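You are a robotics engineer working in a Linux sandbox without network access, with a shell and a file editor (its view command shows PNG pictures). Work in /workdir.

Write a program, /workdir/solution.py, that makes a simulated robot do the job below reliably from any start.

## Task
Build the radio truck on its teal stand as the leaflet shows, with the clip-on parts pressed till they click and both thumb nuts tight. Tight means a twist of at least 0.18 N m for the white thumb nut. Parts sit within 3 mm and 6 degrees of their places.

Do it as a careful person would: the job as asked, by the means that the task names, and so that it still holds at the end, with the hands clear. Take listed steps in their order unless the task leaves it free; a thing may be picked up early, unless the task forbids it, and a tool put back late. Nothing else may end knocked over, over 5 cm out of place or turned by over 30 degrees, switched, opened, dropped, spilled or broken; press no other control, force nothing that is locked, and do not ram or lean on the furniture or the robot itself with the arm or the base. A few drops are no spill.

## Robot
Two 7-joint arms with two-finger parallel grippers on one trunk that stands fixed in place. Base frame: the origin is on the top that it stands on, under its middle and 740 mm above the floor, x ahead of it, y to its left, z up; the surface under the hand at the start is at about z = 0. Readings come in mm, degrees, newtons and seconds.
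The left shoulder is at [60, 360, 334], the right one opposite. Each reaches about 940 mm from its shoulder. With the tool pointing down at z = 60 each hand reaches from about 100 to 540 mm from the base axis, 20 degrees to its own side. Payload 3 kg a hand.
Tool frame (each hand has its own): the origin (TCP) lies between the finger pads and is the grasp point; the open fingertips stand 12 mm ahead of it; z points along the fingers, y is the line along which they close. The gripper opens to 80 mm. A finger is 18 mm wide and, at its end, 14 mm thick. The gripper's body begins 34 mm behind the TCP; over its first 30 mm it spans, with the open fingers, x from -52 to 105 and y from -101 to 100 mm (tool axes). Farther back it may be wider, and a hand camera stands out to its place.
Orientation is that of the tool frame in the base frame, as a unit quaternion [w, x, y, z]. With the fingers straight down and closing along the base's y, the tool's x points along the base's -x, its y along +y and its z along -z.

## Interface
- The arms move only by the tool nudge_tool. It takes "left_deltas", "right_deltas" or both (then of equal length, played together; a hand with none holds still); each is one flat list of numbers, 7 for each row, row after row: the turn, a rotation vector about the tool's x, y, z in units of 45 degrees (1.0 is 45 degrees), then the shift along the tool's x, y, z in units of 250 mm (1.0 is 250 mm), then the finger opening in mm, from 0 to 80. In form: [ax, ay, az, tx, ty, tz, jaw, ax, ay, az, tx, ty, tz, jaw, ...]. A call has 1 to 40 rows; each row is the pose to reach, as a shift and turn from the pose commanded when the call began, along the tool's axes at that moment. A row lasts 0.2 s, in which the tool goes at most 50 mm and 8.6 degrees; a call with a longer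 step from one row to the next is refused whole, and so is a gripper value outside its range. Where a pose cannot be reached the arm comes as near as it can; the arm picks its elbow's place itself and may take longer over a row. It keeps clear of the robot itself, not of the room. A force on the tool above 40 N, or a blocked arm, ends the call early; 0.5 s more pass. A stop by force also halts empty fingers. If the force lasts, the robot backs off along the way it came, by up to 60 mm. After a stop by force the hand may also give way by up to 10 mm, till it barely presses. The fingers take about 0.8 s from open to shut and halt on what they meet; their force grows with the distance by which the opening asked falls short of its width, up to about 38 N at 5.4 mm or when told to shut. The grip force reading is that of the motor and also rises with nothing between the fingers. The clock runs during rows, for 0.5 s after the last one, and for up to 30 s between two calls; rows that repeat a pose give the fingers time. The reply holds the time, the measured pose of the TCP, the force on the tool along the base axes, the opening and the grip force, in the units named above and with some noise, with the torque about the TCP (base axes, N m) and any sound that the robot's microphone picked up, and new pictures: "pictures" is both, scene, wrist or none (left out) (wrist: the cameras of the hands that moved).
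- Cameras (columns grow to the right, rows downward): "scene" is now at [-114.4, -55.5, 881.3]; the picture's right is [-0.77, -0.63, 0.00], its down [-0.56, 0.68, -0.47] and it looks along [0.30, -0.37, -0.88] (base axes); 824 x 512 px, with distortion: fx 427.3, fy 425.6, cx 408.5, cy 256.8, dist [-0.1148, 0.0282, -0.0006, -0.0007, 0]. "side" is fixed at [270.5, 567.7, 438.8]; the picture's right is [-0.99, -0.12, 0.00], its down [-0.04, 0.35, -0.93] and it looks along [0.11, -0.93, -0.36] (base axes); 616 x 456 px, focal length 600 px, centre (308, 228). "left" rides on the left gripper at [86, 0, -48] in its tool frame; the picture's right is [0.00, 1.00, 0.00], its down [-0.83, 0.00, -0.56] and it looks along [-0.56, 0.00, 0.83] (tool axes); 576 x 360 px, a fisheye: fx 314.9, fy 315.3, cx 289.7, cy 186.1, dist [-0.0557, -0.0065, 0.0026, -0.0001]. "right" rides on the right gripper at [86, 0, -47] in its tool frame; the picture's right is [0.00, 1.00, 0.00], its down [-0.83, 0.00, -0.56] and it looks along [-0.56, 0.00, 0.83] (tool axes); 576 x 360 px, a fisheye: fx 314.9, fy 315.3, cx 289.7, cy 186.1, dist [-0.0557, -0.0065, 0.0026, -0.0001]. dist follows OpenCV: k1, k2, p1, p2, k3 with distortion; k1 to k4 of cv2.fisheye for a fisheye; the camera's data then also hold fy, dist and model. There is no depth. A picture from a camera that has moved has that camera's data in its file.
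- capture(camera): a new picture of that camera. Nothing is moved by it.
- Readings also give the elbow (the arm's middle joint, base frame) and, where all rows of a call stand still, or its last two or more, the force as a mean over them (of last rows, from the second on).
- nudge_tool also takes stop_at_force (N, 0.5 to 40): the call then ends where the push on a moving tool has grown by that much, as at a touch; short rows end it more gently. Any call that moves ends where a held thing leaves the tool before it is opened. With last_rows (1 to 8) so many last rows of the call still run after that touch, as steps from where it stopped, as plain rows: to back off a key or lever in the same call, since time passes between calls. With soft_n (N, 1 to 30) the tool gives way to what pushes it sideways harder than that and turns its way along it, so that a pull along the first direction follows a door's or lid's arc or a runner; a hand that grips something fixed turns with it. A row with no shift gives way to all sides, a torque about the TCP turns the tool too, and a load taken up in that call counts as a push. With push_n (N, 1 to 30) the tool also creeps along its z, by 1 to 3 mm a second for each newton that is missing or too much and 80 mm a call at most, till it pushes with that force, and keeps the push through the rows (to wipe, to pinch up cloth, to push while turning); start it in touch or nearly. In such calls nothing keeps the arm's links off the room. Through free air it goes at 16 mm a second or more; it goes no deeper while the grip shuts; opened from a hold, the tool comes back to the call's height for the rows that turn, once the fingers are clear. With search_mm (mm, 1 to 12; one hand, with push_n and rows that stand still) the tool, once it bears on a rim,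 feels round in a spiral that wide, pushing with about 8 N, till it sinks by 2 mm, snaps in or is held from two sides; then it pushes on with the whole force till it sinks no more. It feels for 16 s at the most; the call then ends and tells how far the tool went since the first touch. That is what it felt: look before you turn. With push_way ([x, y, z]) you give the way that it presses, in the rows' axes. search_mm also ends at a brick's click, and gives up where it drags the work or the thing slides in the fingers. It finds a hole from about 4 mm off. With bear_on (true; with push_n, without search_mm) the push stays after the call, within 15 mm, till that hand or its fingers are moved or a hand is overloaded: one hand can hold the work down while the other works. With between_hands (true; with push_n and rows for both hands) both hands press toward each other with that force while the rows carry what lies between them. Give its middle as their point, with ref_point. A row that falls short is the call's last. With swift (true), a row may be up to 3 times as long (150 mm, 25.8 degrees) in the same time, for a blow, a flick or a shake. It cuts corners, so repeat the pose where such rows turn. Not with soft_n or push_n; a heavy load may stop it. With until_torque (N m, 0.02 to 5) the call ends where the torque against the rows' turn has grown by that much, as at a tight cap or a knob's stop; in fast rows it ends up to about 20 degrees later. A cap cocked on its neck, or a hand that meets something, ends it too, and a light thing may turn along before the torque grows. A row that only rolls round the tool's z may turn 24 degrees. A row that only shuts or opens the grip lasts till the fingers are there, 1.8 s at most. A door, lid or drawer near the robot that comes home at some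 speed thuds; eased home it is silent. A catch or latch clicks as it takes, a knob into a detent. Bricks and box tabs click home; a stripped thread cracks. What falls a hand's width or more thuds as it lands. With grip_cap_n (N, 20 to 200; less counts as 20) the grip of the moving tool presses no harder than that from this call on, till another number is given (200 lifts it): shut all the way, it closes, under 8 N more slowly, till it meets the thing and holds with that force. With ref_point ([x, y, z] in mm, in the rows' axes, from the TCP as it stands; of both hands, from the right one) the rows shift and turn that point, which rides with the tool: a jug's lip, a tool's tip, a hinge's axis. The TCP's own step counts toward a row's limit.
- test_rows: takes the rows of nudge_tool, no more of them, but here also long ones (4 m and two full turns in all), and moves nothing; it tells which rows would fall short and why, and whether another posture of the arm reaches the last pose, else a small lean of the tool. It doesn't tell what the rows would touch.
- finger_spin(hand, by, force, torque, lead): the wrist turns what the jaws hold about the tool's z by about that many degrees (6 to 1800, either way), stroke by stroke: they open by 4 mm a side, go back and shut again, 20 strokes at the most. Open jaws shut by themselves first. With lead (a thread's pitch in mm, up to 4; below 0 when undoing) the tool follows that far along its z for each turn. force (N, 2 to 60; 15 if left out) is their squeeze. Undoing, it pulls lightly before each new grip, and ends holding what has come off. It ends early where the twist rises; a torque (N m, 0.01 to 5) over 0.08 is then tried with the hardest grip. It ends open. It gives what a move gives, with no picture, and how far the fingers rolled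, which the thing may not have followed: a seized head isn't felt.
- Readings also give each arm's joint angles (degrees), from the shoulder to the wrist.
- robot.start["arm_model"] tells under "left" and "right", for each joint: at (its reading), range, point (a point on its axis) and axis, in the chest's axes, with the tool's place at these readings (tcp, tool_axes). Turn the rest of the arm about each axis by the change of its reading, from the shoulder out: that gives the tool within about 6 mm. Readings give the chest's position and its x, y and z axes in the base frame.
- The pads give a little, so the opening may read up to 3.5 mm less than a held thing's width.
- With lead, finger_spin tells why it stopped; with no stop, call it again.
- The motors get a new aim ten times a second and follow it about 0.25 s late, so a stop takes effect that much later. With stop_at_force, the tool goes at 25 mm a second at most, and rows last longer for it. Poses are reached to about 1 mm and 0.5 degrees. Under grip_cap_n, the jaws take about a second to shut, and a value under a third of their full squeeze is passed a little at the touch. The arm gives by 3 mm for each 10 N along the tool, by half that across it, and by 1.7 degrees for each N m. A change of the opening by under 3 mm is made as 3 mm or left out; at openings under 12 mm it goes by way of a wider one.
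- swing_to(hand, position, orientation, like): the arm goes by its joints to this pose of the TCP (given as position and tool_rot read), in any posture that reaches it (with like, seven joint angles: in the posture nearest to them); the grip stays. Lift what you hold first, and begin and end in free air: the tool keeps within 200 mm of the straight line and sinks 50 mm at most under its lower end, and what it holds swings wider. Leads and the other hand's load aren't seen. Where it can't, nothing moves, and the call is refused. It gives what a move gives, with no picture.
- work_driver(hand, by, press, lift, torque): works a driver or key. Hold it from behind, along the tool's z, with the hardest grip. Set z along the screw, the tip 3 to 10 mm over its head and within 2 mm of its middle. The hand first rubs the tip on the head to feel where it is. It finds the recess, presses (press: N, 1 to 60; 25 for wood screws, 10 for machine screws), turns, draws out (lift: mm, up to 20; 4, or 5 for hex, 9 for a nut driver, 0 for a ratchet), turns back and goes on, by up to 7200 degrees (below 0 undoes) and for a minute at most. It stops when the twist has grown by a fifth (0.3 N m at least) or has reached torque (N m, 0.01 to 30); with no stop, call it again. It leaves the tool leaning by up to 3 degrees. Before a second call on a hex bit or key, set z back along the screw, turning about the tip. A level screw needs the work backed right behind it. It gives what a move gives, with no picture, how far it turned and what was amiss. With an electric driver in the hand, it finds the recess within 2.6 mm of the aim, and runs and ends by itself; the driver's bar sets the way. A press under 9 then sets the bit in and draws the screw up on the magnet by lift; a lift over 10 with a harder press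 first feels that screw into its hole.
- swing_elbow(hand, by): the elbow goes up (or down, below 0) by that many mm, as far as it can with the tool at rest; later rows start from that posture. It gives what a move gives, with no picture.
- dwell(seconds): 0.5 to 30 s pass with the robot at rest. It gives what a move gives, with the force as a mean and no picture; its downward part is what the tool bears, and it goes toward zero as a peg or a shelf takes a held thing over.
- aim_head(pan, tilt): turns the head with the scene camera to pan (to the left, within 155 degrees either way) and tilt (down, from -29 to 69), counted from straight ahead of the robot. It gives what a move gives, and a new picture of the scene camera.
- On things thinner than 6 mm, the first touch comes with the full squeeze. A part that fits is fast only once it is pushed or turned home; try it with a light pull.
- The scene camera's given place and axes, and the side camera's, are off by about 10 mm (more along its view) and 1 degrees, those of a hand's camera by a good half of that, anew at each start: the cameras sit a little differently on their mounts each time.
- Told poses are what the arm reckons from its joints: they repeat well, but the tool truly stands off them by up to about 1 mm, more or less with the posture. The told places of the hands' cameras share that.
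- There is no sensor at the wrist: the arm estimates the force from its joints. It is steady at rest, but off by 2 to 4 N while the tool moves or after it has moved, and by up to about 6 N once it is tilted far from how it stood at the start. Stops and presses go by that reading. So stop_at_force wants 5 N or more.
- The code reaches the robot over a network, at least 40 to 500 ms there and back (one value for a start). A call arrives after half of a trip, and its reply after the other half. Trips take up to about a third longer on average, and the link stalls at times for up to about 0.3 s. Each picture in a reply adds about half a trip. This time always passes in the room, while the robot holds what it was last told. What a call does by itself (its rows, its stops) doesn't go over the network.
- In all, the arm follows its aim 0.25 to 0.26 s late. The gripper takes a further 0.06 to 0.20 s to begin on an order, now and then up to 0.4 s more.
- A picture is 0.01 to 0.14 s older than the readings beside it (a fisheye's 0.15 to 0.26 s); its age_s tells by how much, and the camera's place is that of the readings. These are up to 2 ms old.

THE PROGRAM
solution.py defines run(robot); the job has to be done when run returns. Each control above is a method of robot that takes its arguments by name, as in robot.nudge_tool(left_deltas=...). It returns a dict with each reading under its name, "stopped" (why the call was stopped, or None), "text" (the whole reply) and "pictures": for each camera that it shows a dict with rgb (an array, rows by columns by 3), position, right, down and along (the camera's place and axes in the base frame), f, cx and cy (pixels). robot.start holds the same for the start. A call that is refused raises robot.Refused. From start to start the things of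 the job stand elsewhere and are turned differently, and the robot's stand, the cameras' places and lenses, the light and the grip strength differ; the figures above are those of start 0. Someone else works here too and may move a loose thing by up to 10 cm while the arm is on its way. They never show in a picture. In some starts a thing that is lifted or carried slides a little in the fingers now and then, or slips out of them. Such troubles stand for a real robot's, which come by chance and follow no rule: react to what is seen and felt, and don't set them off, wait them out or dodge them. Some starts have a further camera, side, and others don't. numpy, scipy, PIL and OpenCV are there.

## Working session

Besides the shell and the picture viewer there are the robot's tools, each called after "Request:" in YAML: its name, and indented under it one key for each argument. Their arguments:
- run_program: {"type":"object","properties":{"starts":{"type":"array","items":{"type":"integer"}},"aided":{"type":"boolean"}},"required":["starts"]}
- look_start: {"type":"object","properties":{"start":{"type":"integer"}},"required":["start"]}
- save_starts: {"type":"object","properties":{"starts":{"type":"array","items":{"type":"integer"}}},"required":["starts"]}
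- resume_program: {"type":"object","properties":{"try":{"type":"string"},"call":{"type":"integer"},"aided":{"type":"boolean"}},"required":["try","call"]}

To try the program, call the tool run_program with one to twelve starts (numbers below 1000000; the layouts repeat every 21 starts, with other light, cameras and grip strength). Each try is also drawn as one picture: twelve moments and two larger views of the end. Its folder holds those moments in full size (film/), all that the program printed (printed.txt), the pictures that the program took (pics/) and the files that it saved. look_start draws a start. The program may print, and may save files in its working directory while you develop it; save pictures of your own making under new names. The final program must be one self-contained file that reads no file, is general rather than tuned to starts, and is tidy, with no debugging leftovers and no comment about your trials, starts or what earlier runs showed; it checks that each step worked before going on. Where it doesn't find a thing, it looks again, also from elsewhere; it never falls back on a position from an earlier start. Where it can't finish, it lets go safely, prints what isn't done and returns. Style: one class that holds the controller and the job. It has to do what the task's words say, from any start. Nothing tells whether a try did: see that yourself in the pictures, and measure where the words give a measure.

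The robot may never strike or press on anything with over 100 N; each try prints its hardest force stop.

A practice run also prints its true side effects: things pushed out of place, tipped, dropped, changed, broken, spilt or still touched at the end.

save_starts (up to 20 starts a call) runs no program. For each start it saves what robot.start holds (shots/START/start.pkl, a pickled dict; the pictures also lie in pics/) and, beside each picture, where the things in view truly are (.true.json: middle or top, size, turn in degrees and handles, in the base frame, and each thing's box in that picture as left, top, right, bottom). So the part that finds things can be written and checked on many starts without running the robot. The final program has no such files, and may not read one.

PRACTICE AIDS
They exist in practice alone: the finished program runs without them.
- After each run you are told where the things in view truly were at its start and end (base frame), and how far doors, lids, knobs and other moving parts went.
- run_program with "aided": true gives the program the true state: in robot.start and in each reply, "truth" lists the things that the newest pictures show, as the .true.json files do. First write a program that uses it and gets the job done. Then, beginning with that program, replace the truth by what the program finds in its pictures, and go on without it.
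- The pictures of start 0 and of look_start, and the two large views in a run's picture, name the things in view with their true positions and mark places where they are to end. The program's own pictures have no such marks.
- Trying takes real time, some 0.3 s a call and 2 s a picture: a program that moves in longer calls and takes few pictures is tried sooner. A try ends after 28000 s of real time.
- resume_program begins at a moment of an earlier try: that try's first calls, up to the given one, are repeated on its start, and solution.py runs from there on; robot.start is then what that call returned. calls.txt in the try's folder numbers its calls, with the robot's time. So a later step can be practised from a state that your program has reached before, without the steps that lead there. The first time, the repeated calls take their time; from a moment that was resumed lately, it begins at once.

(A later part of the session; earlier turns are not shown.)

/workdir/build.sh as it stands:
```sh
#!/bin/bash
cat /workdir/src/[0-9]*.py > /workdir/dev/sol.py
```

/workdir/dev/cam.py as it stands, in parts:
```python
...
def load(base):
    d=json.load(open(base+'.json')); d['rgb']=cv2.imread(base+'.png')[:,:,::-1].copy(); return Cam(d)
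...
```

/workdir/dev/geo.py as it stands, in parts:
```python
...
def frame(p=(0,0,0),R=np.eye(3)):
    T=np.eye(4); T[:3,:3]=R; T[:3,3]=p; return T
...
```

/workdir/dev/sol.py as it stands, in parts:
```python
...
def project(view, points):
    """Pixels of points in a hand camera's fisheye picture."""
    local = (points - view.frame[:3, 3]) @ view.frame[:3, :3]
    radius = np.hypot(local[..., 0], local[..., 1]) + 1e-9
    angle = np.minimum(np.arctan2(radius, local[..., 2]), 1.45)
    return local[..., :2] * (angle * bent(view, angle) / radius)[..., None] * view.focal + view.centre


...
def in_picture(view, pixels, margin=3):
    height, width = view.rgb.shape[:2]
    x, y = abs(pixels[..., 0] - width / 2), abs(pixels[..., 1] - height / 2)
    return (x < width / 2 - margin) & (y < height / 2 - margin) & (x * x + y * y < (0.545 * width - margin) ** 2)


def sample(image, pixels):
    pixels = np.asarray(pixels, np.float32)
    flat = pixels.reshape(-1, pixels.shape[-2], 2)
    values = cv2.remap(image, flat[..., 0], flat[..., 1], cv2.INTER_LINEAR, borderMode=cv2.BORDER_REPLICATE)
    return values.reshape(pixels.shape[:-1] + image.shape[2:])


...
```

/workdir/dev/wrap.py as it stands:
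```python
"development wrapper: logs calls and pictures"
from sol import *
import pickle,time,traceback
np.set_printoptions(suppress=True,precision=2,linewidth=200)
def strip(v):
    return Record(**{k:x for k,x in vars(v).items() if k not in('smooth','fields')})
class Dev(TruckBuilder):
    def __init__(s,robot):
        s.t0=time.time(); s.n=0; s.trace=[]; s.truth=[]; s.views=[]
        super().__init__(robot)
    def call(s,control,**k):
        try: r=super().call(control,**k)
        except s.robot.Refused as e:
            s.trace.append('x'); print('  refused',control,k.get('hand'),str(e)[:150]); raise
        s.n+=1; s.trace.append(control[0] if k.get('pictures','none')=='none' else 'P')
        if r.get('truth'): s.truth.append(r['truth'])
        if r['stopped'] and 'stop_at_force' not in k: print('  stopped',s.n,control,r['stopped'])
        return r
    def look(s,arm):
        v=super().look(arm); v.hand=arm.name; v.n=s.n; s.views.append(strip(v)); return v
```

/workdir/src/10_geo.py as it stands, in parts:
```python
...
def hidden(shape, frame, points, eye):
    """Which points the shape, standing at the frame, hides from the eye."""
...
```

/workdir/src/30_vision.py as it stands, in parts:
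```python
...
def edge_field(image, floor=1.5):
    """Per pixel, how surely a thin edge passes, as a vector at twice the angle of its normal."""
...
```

Request:
run_program:
  starts: [2,4,5,6,7,13,16]
  aided: true

```text
start 2: the program ran to its end; ended at 126 s after 66 calls; force stops 0; side effects: none; picture: runs/019_start2/film.png
truly, at the start (base frame, mm): truck chassis middle [126.0, -189.0, 33.0], turned 5.0 degrees; truck battery middle [526.0, -225.0, 9.0], turned 148.0 degrees; plain axle middle [311.0, 117.0, 28.0], turned -99.0 degrees; geared axle middle [242.0, 260.0, 27.0], turned 122.0 degrees; truck body middle [424.0, -343.0, 18.0], turned 0.0 degrees; spare wheel middle [465.0, 85.0, 9.0], turned 72.0 degrees; truck motor middle [427.0, -35.0, 10.0], turned 27.0 degrees; radio receiver middle [398.0, -188.0, 8.0], turned -156.0 degrees; truck bumper middle [458.0, -137.0, 7.0], turned 147.0 degrees; bull bar middle [457.0, -266.0, 13.0], turned -177.0 degrees; white thumb nut middle [461.0, 17.0, 7.0], turned -81.0 degrees; white thumb nut middle [193.0, -30.0, 7.0], turned 180.0 degrees; truck seat middle [332.0, -238.0, 17.0], turned 17.0 degrees; roll bar middle [449.0, 278.0, 6.0], turned -80.0 degrees; truck aerial middle [363.0, 211.0, 46.0], turned -54.0 degrees; exhaust stack middle [276.0, -9.0, 7.0], turned 168.0 degrees
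truly, at the end (base frame, mm): truck chassis middle [126.0, -189.0, 33.0], turned 5.0 degrees; truck battery middle [526.0, -225.0, 9.0], turned 148.0 degrees; plain axle middle [311.0, 117.0, 28.0], turned -99.0 degrees; geared axle middle [242.0, 260.0, 27.0], turned 122.0 degrees; truck body middle [424.0, -343.0, 18.0], turned 0.0 degrees; spare wheel middle [465.0, 85.0, 9.0], turned 72.0 degrees; truck motor middle [427.0, -35.0, 10.0], turned 27.0 degrees; radio receiver middle [398.0, -188.0, 8.0], turned -156.0 degrees; truck bumper middle [458.0, -137.0, 7.0], turned 147.0 degrees; bull bar middle [457.0, -266.0, 13.0], turned -177.0 degrees; white thumb nut middle [461.0, 17.0, 7.0], turned -81.0 degrees; white thumb nut middle [193.0, -30.0, 7.0], turned 180.0 degrees; truck seat middle [332.0, -238.0, 17.0], turned 17.0 degrees; roll bar middle [449.0, 278.0, 6.0], turned -80.0 degrees; truck aerial middle [363.0, 211.0, 46.0], turned -54.0 degrees; exhaust stack middle [276.0, -9.0, 7.0], turned 168.0 degrees
ssssPsPsPsPsPsPsPsPsPsPsPsPsPsPnPnPsPsPsPssssPsPsPsPsPsPsPsPsPsssP 56 s
left [-0.66 -4.02 14.42  0.44 -0.01  0.33] [324.74  -0.21   0.11  -0.    -0.   -90.14]
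right [-2.71  2.7  -0.03 -1.04  0.44 -0.44] [325.38  -0.31  -0.69   0.     0.   -89.19]

start 4: the program ran to its end; ended at 131 s after 73 calls; force stops 0; side effects: none; picture: runs/019_start4/film.png
truly, at the start (base frame, mm): truck chassis middle [166.0, -658.0, 33.0], turned 180.0 degrees; truck battery middle [265.0, -238.0, 9.0], turned -78.0 degrees; plain axle middle [115.0, -195.0, 27.0], turned -36.0 degrees; geared axle middle [153.0, -10.0, 27.0], turned -86.0 degrees; truck body middle [353.0, -592.0, 18.0], turned -88.0 degrees; spare wheel middle [356.0, -143.0, 9.0], turned -108.0 degrees; truck motor middle [311.0, -420.0, 10.0], turned 145.0 degrees; radio receiver middle [461.0, -269.0, 8.0], turned -38.0 degrees; truck bumper middle [436.0, -674.0, 7.0], turned 105.0 degrees; bull bar middle [455.0, -364.0, 13.0], turned 163.0 degrees; white thumb nut middle [267.0, -120.0, 7.0], turned 158.0 degrees; white thumb nut middle [178.0, -295.0, 7.0], turned -82.0 degrees; truck seat middle [392.0, -400.0, 17.0], turned -166.0 degrees; roll bar middle [269.0, -336.0, 9.0], turned 155.0 degrees; truck aerial middle [395.0, -39.0, 46.0], turned -95.0 degrees; exhaust stack middle [256.0, 3.0, 7.0], turned -177.0 degrees
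truly, at the end (base frame, mm): truck chassis middle [166.0, -658.0, 33.0], turned 180.0 degrees; truck battery middle [265.0, -238.0, 9.0], turned -78.0 degrees; plain axle middle [115.0, -195.0, 27.0], turned -36.0 degrees; geared axle middle [153.0, -10.0, 27.0], turned -86.0 degrees; truck body middle [353.0, -592.0, 18.0], turned -88.0 degrees; spare wheel middle [356.0, -143.0, 9.0], turned -108.0 degrees; truck motor middle [311.0, -420.0, 10.0], turned 145.0 degrees; radio receiver middle [461.0, -269.0, 8.0], turned -38.0 degrees; truck bumper middle [436.0, -674.0, 7.0], turned 105.0 degrees; bull bar middle [455.0, -364.0, 13.0], turned 163.0 degrees; white thumb nut middle [267.0, -120.0, 7.0], turned 158.0 degrees; white thumb nut middle [178.0, -295.0, 7.0], turned -82.0 degrees; truck seat middle [392.0, -400.0, 17.0], turned -166.0 degrees; roll bar middle [269.0, -336.0, 9.0], turned 155.0 degrees; truck aerial middle [395.0, -39.0, 46.0], turned -95.0 degrees; exhaust stack middle [256.0, 3.0, 7.0], turned -177.0 degrees
ssssPsPsPsPsPsPsPsPsPsPsPsPsPsPsPssPsPssssPsPsPsPsPsPsPsPsPsPsPsPsPsssPsP 59 s
left [-2.76 -6.37  4.09 -0.81 -0.02 -0.17] [ 324.8  -299.77    0.11    0.      0.    -89.91]
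right [-1.93 -3.21 -9.13 -1.02 -0.83 -0.05] [ 325.58 -300.9     0.14   -0.     -0.    -90.44]

start 5: the program ran to its end; ended at 120 s after 65 calls; force stops 0; side effects: none; picture: runs/019_start5/film.png
truly, at the start (base frame, mm): truck chassis middle [196.0, -569.0, 33.0], turned 93.0 degrees; truck battery middle [383.0, -135.0, 9.0], turned -69.0 degrees; plain axle middle [283.0, -15.0, 27.0], turned 117.0 degrees; geared axle middle [158.0, 49.0, 27.0], turned -22.0 degrees; truck body middle [286.0, -488.0, 18.0], turned -86.0 degrees; spare wheel middle [410.0, 3.0, 9.0], turned -165.0 degrees; truck motor middle [431.0, 75.0, 10.0], turned -73.0 degrees; radio receiver middle [188.0, -214.0, 8.0], turned 111.0 degrees; truck bumper middle [114.0, -198.0, 7.0], turned 174.0 degrees; bull bar middle [247.0, -304.0, 13.0], turned 80.0 degrees; white thumb nut middle [434.0, -273.0, 7.0], turned -2.0 degrees; white thumb nut middle [214.0, -366.0, 7.0], turned 29.0 degrees; truck seat middle [476.0, -444.0, 17.0], turned 136.0 degrees; roll bar middle [119.0, -77.0, 6.0], turned 80.0 degrees; truck aerial middle [486.0, 7.0, 46.0], turned -85.0 degrees; exhaust stack middle [381.0, -349.0, 7.0], turned -49.0 degrees
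truly, at the end (base frame, mm): truck chassis middle [196.0, -569.0, 33.0], turned 93.0 degrees; truck battery middle [383.0, -135.0, 9.0], turned -69.0 degrees; plain axle middle [283.0, -15.0, 27.0], turned 117.0 degrees; geared axle middle [158.0, 49.0, 27.0], turned -22.0 degrees; truck body middle [286.0, -488.0, 18.0], turned -86.0 degrees; spare wheel middle [410.0, 3.0, 9.0], turned -165.0 degrees; truck motor middle [431.0, 75.0, 10.0], turned -73.0 degrees; radio receiver middle [188.0, -214.0, 8.0], turned 111.0 degrees; truck bumper middle [114.0, -198.0, 7.0], turned 174.0 degrees; bull bar middle [247.0, -304.0, 13.0], turned 80.0 degrees; white thumb nut middle [434.0, -273.0, 7.0], turned -2.0 degrees; white thumb nut middle [214.0, -366.0, 7.0], turned 29.0 degrees; truck seat middle [476.0, -444.0, 17.0], turned 136.0 degrees; roll bar middle [119.0, -77.0, 6.0], turned 80.0 degrees; truck aerial middle [486.0, 7.0, 46.0], turned -85.0 degrees; exhaust stack middle [381.0, -349.0, 7.0], turned -49.0 degrees
ssssPsPsPsPsPsPnPnPsPsPsPsPsPsPnPnPnnPssPsssPsPsPsPsPsPsPsPsPsPsP 54 s
left [-2.91  3.92  9.14 -0.27  0.77 -0.16] [ 325.63 -199.36   -0.13    0.      0.    -89.32]
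right [-0.06  0.09 -8.19  0.2   0.57  0.12] [ 324.21 -198.82   -0.16   -0.     -0.    -90.11]

start 6: the program ran to its end; ended at 144 s after 73 calls; force stops 0; side effects: none; picture: runs/019_start6/film.png
truly, at the start (base frame, mm): truck chassis middle [202.0, -655.0, 33.0], turned 96.0 degrees; truck battery middle [153.0, 54.0, 9.0], turned -68.0 degrees; plain axle middle [433.0, 15.0, 27.0], turned 47.0 degrees; geared axle middle [15.0, -164.0, 27.0], turned 133.0 degrees; truck body middle [291.0, -527.0, 18.0], turned -92.0 degrees; spare wheel middle [282.0, -54.0, 9.0], turned -122.0 degrees; truck motor middle [369.0, -346.0, 10.0], turned 140.0 degrees; radio receiver middle [427.0, -251.0, 8.0], turned 105.0 degrees; truck bumper middle [161.0, -99.0, 7.0], turned 176.0 degrees; bull bar middle [395.0, -464.0, 13.0], turned 23.0 degrees; white thumb nut middle [99.0, -521.0, 7.0], turned 7.0 degrees; white thumb nut middle [178.0, -265.0, 7.0], turned -5.0 degrees; truck seat middle [402.0, -596.0, 17.0], turned -20.0 degrees; roll bar middle [397.0, -176.0, 6.0], turned -167.0 degrees; truck aerial middle [424.0, -117.0, 46.0], turned -94.0 degrees; exhaust stack middle [224.0, 51.0, 7.0], turned -130.0 degrees
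truly, at the end (base frame, mm): truck chassis middle [202.0, -655.0, 33.0], turned 96.0 degrees; truck battery middle [153.0, 54.0, 9.0], turned -68.0 degrees; plain axle middle [433.0, 15.0, 27.0], turned 47.0 degrees; geared axle middle [15.0, -164.0, 27.0], turned 133.0 degrees; truck body middle [291.0, -527.0, 18.0], turned -92.0 degrees; spare wheel middle [282.0, -54.0, 9.0], turned -122.0 degrees; truck motor middle [369.0, -346.0, 10.0], turned 140.0 degrees; radio receiver middle [427.0, -251.0, 8.0], turned 105.0 degrees; truck bumper middle [161.0, -99.0, 7.0], turned 176.0 degrees; bull bar middle [395.0, -464.0, 13.0], turned 23.0 degrees; white thumb nut middle [99.0, -521.0, 7.0], turned 7.0 degrees; white thumb nut middle [178.0, -265.0, 7.0], turned -5.0 degrees; truck seat middle [402.0, -596.0, 17.0], turned -20.0 degrees; roll bar middle [397.0, -176.0, 6.0], turned -167.0 degrees; truck aerial middle [424.0, -117.0, 46.0], turned -94.0 degrees; exhaust stack middle [224.0, 51.0, 7.0], turned -130.0 degrees
ssssPsPsPsPsPsPsPsPnPnPsPsPsPsPsPssPsPsnnPnnsssPsPsPsPsPsPsPsPsPsPssPssnP 60 s
left [-0.09 -1.87  2.69  0.05  0.28 -0.31] [ 274.46 -249.78    0.21   -0.     -0.    -90.22]
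right [-0.63 -2.68 -1.36  0.17  0.12  0.15] [ 275.69 -249.58    0.03    0.      0.    -89.58]

start 7: the program ran to its end; ended at 129 s after 67 calls; force stops 0; side effects: none; picture: runs/019_start7/film.png
truly, at the start (base frame, mm): truck chassis middle [221.0, -369.0, 33.0], turned 86.0 degrees; truck battery middle [457.0, -67.0, 9.0], turned 116.0 degrees; plain axle middle [297.0, 61.0, 27.0], turned -55.0 degrees; geared axle middle [132.0, -91.0, 27.0], turned 37.0 degrees; truck body middle [321.0, -264.0, 18.0], turned -79.0 degrees; spare wheel middle [230.0, 279.0, 9.0], turned -154.0 degrees; truck motor middle [422.0, 240.0, 10.0], turned -116.0 degrees; radio receiver middle [305.0, 182.0, 8.0], turned -38.0 degrees; truck bumper middle [580.0, -253.0, 7.0], turned -103.0 degrees; bull bar middle [261.0, -65.0, 13.0], turned -78.0 degrees; white thumb nut middle [197.0, 8.0, 7.0], turned 72.0 degrees; white thumb nut middle [78.0, 113.0, 7.0], turned -84.0 degrees; truck seat middle [406.0, -209.0, 17.0], turned -110.0 degrees; roll bar middle [439.0, 70.0, 6.0], turned -146.0 degrees; truck aerial middle [505.0, 93.0, 46.0], turned -93.0 degrees; exhaust stack middle [377.0, 190.0, 7.0], turned -35.0 degrees
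truly, at the end (base frame, mm): truck chassis middle [221.0, -369.0, 33.0], turned 86.0 degrees; truck battery middle [457.0, -67.0, 9.0], turned 116.0 degrees; plain axle middle [297.0, 61.0, 27.0], turned -55.0 degrees; geared axle middle [132.0, -91.0, 27.0], turned 37.0 degrees; truck body middle [321.0, -264.0, 18.0], turned -79.0 degrees; spare wheel middle [230.0, 279.0, 9.0], turned -154.0 degrees; truck motor middle [422.0, 240.0, 10.0], turned -116.0 degrees; radio receiver middle [305.0, 182.0, 8.0], turned -38.0 degrees; truck bumper middle [580.0, -253.0, 7.0], turned -103.0 degrees; bull bar middle [261.0, -65.0, 13.0], turned -78.0 degrees; white thumb nut middle [197.0, 8.0, 7.0], turned 72.0 degrees; white thumb nut middle [78.0, 113.0, 7.0], turned -84.0 degrees; truck seat middle [406.0, -209.0, 17.0], turned -110.0 degrees; roll bar middle [439.0, 70.0, 6.0], turned -146.0 degrees; truck aerial middle [505.0, 93.0, 46.0], turned -93.0 degrees; exhaust stack middle [377.0, 190.0, 7.0], turned -35.0 degrees
ssssPsPsPsPsPsPsPsPsPsPsPsPnPnPsPsPsPssPsPssssPsPsPsPsPsPsPsPsPsssP 57 s
left [ 0.81  1.39 -3.53  0.53 -0.06  0.23] [324.91  -0.61  -0.08   0.     0.   -89.51]
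right [ 2.07 -2.85 14.78  0.21  0.15 -0.07] [324.7   -0.53  -0.11   0.     0.   -89.69]

start 13: the program ran to its end; ended at 122 s after 67 calls; force stops 0; side effects: none; picture: runs/019_start13/film.png
truly, at the start (base frame, mm): truck chassis middle [231.0, -329.0, 33.0], turned -91.0 degrees; truck battery middle [422.0, -165.0, 9.0], turned 52.0 degrees; plain axle middle [438.0, 19.0, 27.0], turned -91.0 degrees; geared axle middle [111.0, 129.0, 27.0], turned -174.0 degrees; truck body middle [334.0, -428.0, 18.0], turned -97.0 degrees; spare wheel middle [236.0, -23.0, 9.0], turned -18.0 degrees; truck motor middle [412.0, 107.0, 10.0], turned -92.0 degrees; radio receiver middle [64.0, -210.0, 8.0], turned -11.0 degrees; truck bumper middle [473.0, -283.0, 7.0], turned 168.0 degrees; bull bar middle [614.0, -448.0, 13.0], turned 132.0 degrees; white thumb nut middle [481.0, -117.0, 7.0], turned 28.0 degrees; white thumb nut middle [335.0, 66.0, 7.0], turned -137.0 degrees; truck seat middle [133.0, -242.0, 17.0], turned -156.0 degrees; roll bar middle [348.0, 168.0, 6.0], turned -6.0 degrees; truck aerial middle [454.0, 156.0, 46.0], turned -88.0 degrees; exhaust stack middle [276.0, 108.0, 7.0], turned 142.0 degrees
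truly, at the end (base frame, mm): truck chassis middle [231.0, -329.0, 33.0], turned -91.0 degrees; truck battery middle [422.0, -165.0, 9.0], turned 52.0 degrees; plain axle middle [438.0, 19.0, 27.0], turned -91.0 degrees; geared axle middle [111.0, 129.0, 27.0], turned -174.0 degrees; truck body middle [334.0, -428.0, 18.0], turned -97.0 degrees; spare wheel middle [236.0, -23.0, 9.0], turned -18.0 degrees; truck motor middle [412.0, 107.0, 10.0], turned -92.0 degrees; radio receiver middle [64.0, -210.0, 8.0], turned -11.0 degrees; truck bumper middle [473.0, -283.0, 7.0], turned 168.0 degrees; bull bar middle [614.0, -448.0, 13.0], turned 132.0 degrees; white thumb nut middle [481.0, -117.0, 7.0], turned 28.0 degrees; white thumb nut middle [335.0, 66.0, 7.0], turned -137.0 degrees; truck seat middle [133.0, -242.0, 17.0], turned -156.0 degrees; roll bar middle [348.0, 168.0, 6.0], turned -6.0 degrees; truck aerial middle [454.0, 156.0, 46.0], turned -88.0 degrees; exhaust stack middle [276.0, 108.0, 7.0], turned 142.0 degrees
sssssPsPsPsPsPsPsPsPnPnPnPsPsPnPsPsPsPssPsPsssPsPsPsPsPsPsPsPsPsPsP 56 s
left [ 1.02 -2.36 -1.07 -0.13  0.13  0.41] [ 325.14 -100.54    0.51   -0.     -0.    -90.18]
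right [ -1.49   2.7  -13.87  -0.73  -0.58  -0.1 ] [323.51 -99.38  -0.04  -0.    -0.   -90.09]

start 16: the program ran to its end; ended at 142 s after 70 calls; force stops 0; side effects: none; picture: runs/019_start16/film.png
truly, at the start (base frame, mm): truck chassis middle [238.0, -389.0, 33.0], turned 88.0 degrees; truck battery middle [118.0, -103.0, 9.0], turned -162.0 degrees; plain axle middle [305.0, -81.0, 27.0], turned 23.0 degrees; geared axle middle [118.0, 87.0, 27.0], turned 61.0 degrees; truck body middle [382.0, -440.0, 18.0], turned -108.0 degrees; spare wheel middle [228.0, 32.0, 9.0], turned 92.0 degrees; truck motor middle [405.0, -109.0, 10.0], turned -127.0 degrees; radio receiver middle [153.0, -275.0, 8.0], turned 81.0 degrees; truck bumper middle [94.0, -213.0, 7.0], turned -130.0 degrees; bull bar middle [156.0, -521.0, 13.0], turned 27.0 degrees; white thumb nut middle [293.0, 63.0, 7.0], turned -112.0 degrees; white thumb nut middle [469.0, -173.0, 7.0], turned 52.0 degrees; truck seat middle [464.0, -285.0, 17.0], turned 129.0 degrees; roll bar middle [440.0, 52.0, 6.0], turned -141.0 degrees; truck aerial middle [368.0, 78.0, 46.0], turned -85.0 degrees; exhaust stack middle [379.0, -281.0, 7.0], turned -121.0 degrees
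truly, at the end (base frame, mm): truck chassis middle [238.0, -389.0, 33.0], turned 88.0 degrees; truck battery middle [118.0, -103.0, 9.0], turned -162.0 degrees; plain axle middle [305.0, -81.0, 27.0], turned 23.0 degrees; geared axle middle [118.0, 87.0, 27.0], turned 61.0 degrees; truck body middle [382.0, -440.0, 18.0], turned -108.0 degrees; spare wheel middle [228.0, 32.0, 9.0], turned 92.0 degrees; truck motor middle [405.0, -109.0, 10.0], turned -127.0 degrees; radio receiver middle [153.0, -275.0, 8.0], turned 81.0 degrees; truck bumper middle [94.0, -213.0, 7.0], turned -130.0 degrees; bull bar middle [156.0, -521.0, 13.0], turned 27.0 degrees; white thumb nut middle [293.0, 63.0, 7.0], turned -112.0 degrees; white thumb nut middle [469.0, -173.0, 7.0], turned 52.0 degrees; truck seat middle [464.0, -285.0, 17.0], turned 129.0 degrees; roll bar middle [440.0, 52.0, 6.0], turned -141.0 degrees; truck aerial middle [368.0, 78.0, 46.0], turned -85.0 degrees; exhaust stack middle [379.0, -281.0, 7.0], turned -121.0 degrees
ssssPsPsPsPsPsPsPsPsPsPsPsPnPnsPsnPnPsPssPssssPsPsPsPsPsPnPsPsPsPsPssP 60 s
left [ 1.8  -3.53  3.03  0.11  0.14 -0.52] [ 324.83 -199.5     0.1     0.      0.    -89.54]
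right [ 5.7  -8.35  0.31 -0.37  0.43 -0.07] [ 326.21 -199.78   -0.21    0.      0.    -89.67]
```

```bash
cd /workdir; cat > dev/sv.py <<'E'
from sol import *
import pickle,glob,time
np.set_printoptions(suppress=True,precision=2,linewidth=200)
def dress(v):
    v.smooth=cv2.GaussianBlur(v.rgb.astype(np.float32),(0,0),0.6); v.fields={}; return v
def survey(n):
    d=pickle.load(open(sorted(glob.glob(f'/workdir/runs/*_start{n}/survey.pkl'))[-1],'rb')); d['views']=[dress(v) for v in d['views']]; return d
def sheet(ims,n,name):
    h=max(i.shape[0] for i in ims); w=max(i.shape[1] for i in ims); ims=[np.pad(i,((0,h-i.shape[0]),(0,w-i.shape[1]),(0,0))) for i in ims]
    ims+=[ims[0]*0]*(-len(ims)%n); cv2.imwrite(name,np.vstack([np.hstack(ims[i:i+n]) for i in range(0,len(ims),n)]))
E
cat > dev/t_m.py <<'E'
from sv import *
ims=[]
for n in (0,3):
    d=survey(n); y=d['stand'][0][1,3]
    P=np.mgrid[700:-40:-1.5,y+480:y-620:-1.5,0:1].transpose(1,2,3,0)[:,:,0]
    st=[]
    for v in d['views']:
        if v.frame[2,3]<280: continue
        px=project(v,P); c=sample(v.smooth,px); ok=in_picture(v,px)&(px[...,1]<300)&(norm(P-v.frame[:3,3],axis=2)<520)
        c/=np.median(c[ok],0); c[~ok]=np.nan; st.append(c)
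    m=np.nan_to_num(np.nanmedian(st,0)); ims.append(np.clip(m[...,::-1]*130,0,255).astype(np.uint8))
sheet(ims,2,'../m1.png')
sheet([cv2.resize(v.rgb[...,::-1],None,fx=.55,fy=.55,interpolation=cv2.INTER_AREA) for v in d['views']],5,'../m2.png')
print([(t['name'],t['centre']) for t in d['truth'][0]] if isinstance(d['truth'][0],list) else d['truth'][0])
print(set(t['name'] for x in d['truth'] for t in x))
E
cd dev; python3 t_m.py 2>&1 | grep -v Warn | cut -c1-600
```

```text
  m=np.nan_to_num(np.nanmedian(st,0)); ims.append(np.clip(m[...,::-1]*130,0,255).astype(np.uint8))
[('truck chassis', [255.0, -206.0, 33.0]), ('truck battery', [454.0, -135.0, 9.0]), ('plain axle', [510.0, 281.0, 27.0]), ('geared axle', [220.0, 255.0, 27.0]), ('truck body', [352.0, -249.0, 18.0]), ('spare wheel', [393.0, 221.0, 9.0]), ('truck motor', [87.0, 35.0, 10.0]), ('radio receiver', [471.0, 98.0, 8.0]), ('truck bumper', [488.0, -226.0, 7.0]), ('bull bar', [422.0, -440.0, 13.0]), ('white thumb nut', [113.0, -71.0, 7.0]), ('white thumb nut', [388.0, 154.0, 7.0]), ('truck seat', [339.0, -95.0, 17.0]), ('roll bar', [452.0, -49.0, 6.0]), ('truck aerial', [359.0, 88.0, 46.0]), ('exhaust st
{'roll bar', 'bull bar', 'geared axle', 'truck battery', 'truck seat', 'truck aerial', 'exhaust stack', 'truck body', 'truck bumper', 'white thumb nut', 'radio receiver', 'spare wheel', 'plain axle', 'truck motor', 'truck chassis'}
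```

View /workdir/m1.png

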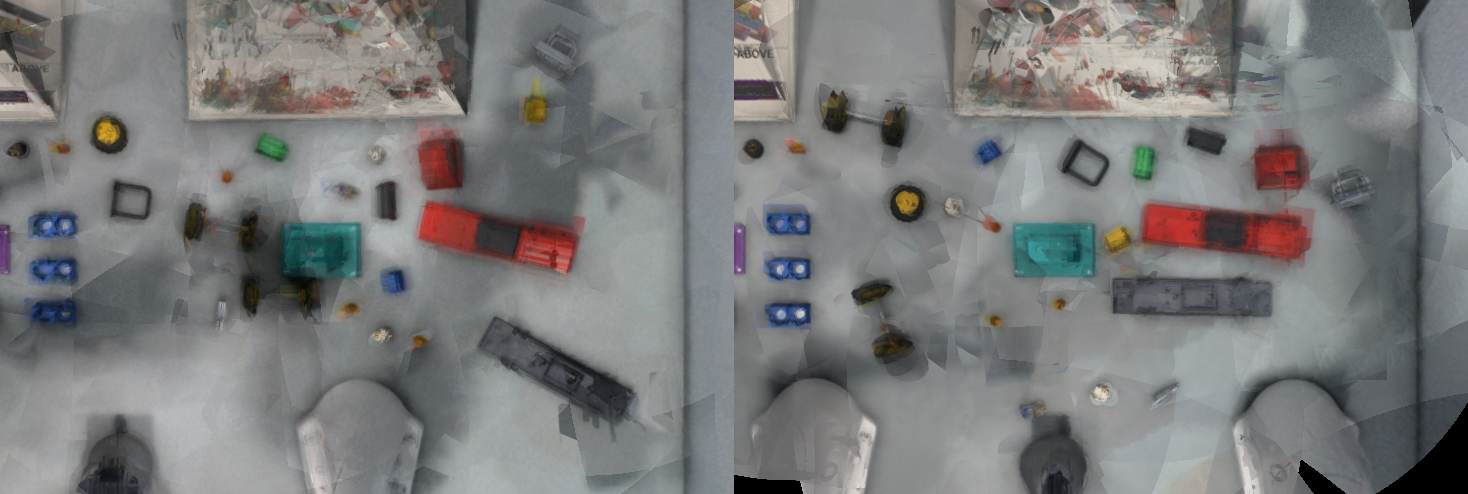

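View /workdir/m2.png

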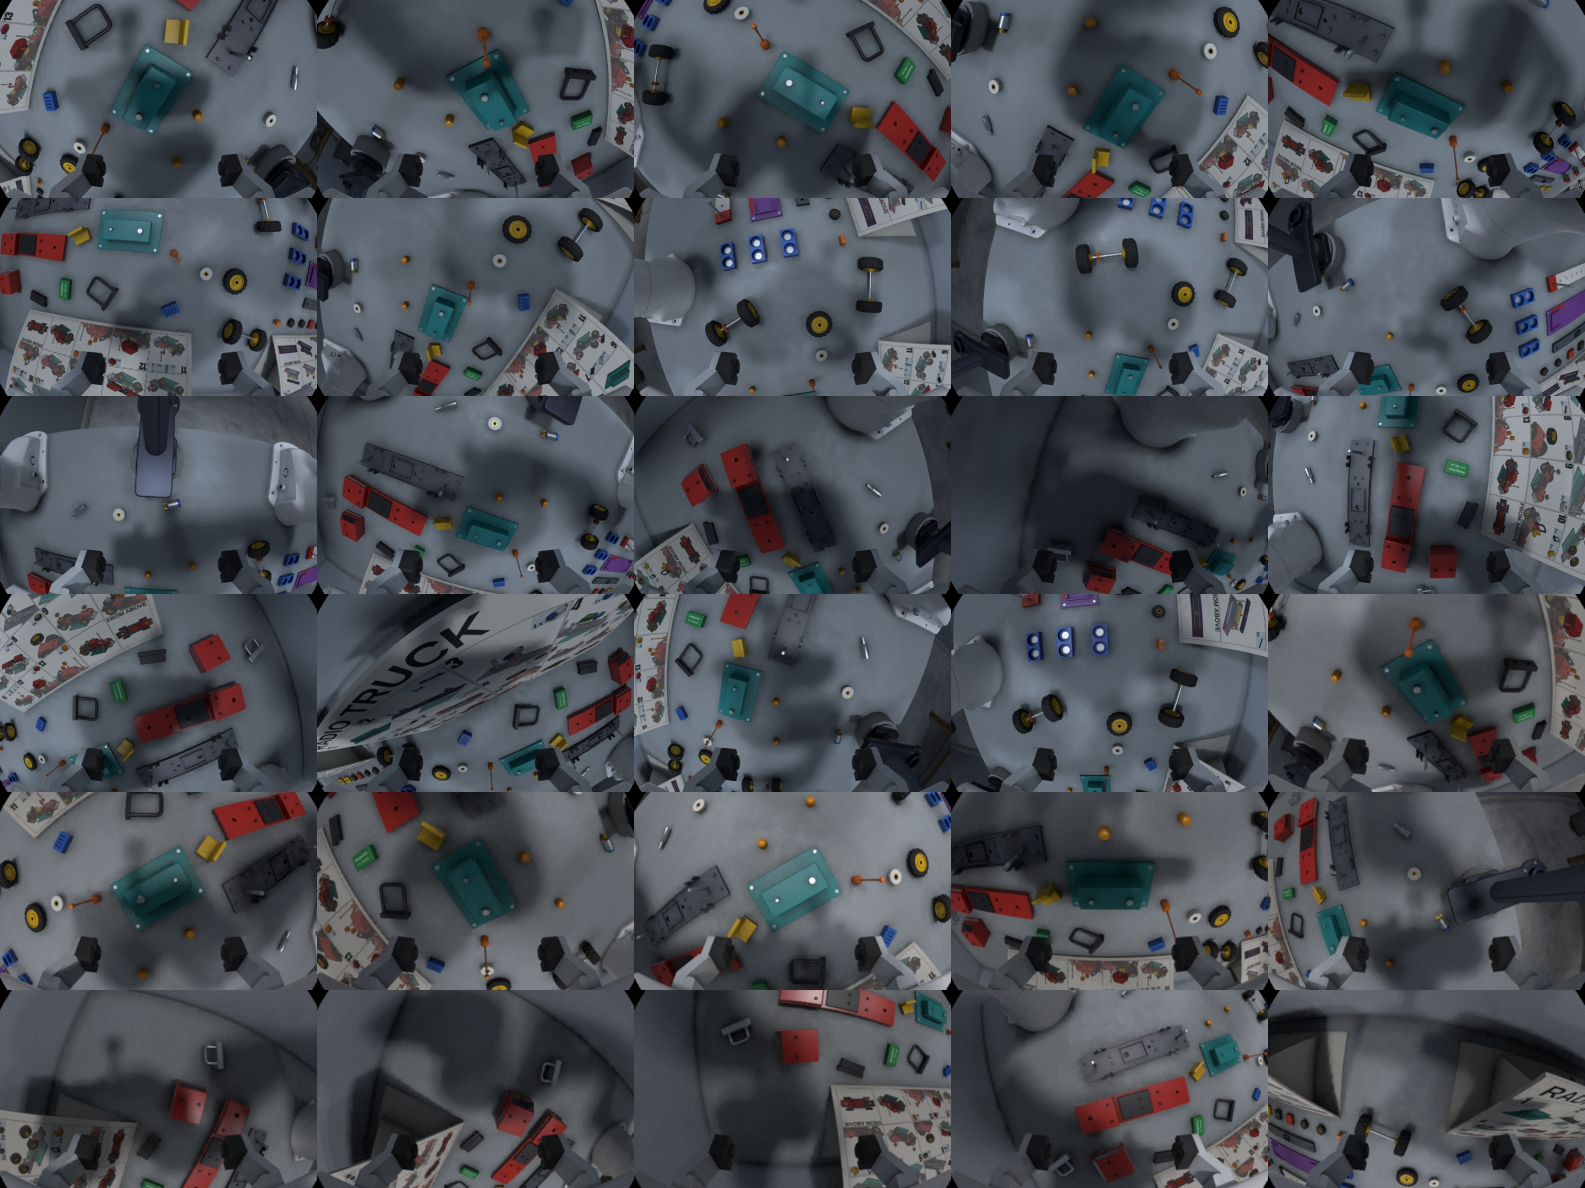

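```bash
cd /workdir
cat > src/35_detect.py <<'E'


# ---------------------------------------------------------------- finding parts on the table

CELL = 1.5
LEVELS = np.array([0, 4, 8, 12, 16, 21, 27, 33, 41, 49, 55])


def make_map(views, low, high):
    """Stacks the views into colours and level edges of the space over a patch of the table."""
    grid = np.mgrid[low[0]:high[0]:CELL, low[1]:high[1]:CELL].transpose(1, 2, 0)
    sums = np.zeros((len(LEVELS),) + grid.shape[:2] + (6,), np.float32)
    for view in views:
        eye = view.frame[:3, 3]
        coarse = np.dstack([grid[::4, ::4], np.full(grid[::4, ::4].shape[:2], 10)])
        distance, pixels = norm(coarse - eye, axis=2), project(view, coarse)
        weight = in_picture(view, pixels, 8) * np.clip(3 * eye[2] / distance - 1.6, 0, 1) * (250 / np.maximum(distance, 200))
        for shape, frame in view.blockers:
            weight[weight > 0] *= ~hidden(shape, frame, coarse[weight > 0], eye)
        weight = cv2.blur(cv2.erode(weight.astype(np.float32), np.ones((3, 3))), (3, 3))
        if weight.sum() < 10:
            continue
        left, top, width, height = cv2.boundingRect((weight > 0).astype(np.uint8))
        inner = np.s_[top:top + height, left:left + width]
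        fine = np.mgrid[0:4 * height - 3, 0:4 * width - 3][::-1].transpose(1, 2, 0) / 4
        weight = sample(weight[inner], fine)[..., None]
        balance = view.rgb[::4, ::4].reshape(-1, 3) + 1.0
        balance = np.median(balance / balance.mean(1, keepdims=True), 0) * np.median(balance) / 100
        for level, height in enumerate(LEVELS):
            pixels = sample(project(view, coarse[inner] + [0, 0, height - 10]).astype(np.float32), fine)
            image = sample(view.smooth, pixels) / balance.astype(np.float32)
            layer = np.dstack([image, edge_field(image), np.ones_like(weight)]) * weight * in_picture(view, pixels)[..., None]
            sums[level, 4 * top:4 * top + len(fine), 4 * left:4 * left + fine.shape[1]] += layer
    weights = sums[..., 5:]
    colours = sums[..., :3] / (weights + 1e-3) + 2
    ground = cv2.resize(colours[0].mean(2), None, fx=0.25, fy=0.25, interpolation=cv2.INTER_AREA)
    ground = cv2.medianBlur(np.clip(ground, 0, 255).astype(np.uint8), 7)
    ground = cv2.blur(cv2.morphologyEx(ground, cv2.MORPH_CLOSE, np.ones((13, 13))), (5, 5))
    colours /= cv2.resize(ground, grid.shape[1::-1])[..., None] + np.float32(1)
    return Record(low=np.array(low[:2], float), grid=grid, colours=colours, edges=sums[..., 3:5] / (weights + 0.3),
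                  seen=weights[2, ..., 0])
E
./build.sh; cat > dev/t_m.py <<'E'
from sv import *
ims=[]
for n in (4,7):
    d=survey(n); x,y=d['stand'][0][:2,3]; t=time.time()
    M=make_map(d['views'],(-30,y-620),(x+340,y+470)); print(time.time()-t)
    f=lambda a: np.clip(a[::-1,::-1],0,255).astype(np.uint8)
    ims+=[f(M.colours[2][...,::-1]*150), f(np.dstack([norm(M.edges[2],axis=2)*300]*3)), f(np.dstack([norm(M.edges[0],axis=2)*300]*2+[M.seen*30]))]
sheet([ims[i] for i in (0,3,1,4,2,5)],2,'../m1.png')
E
cd dev; python3 t_m.py
```

```text
7.8294830322265625
6.937983274459839
```

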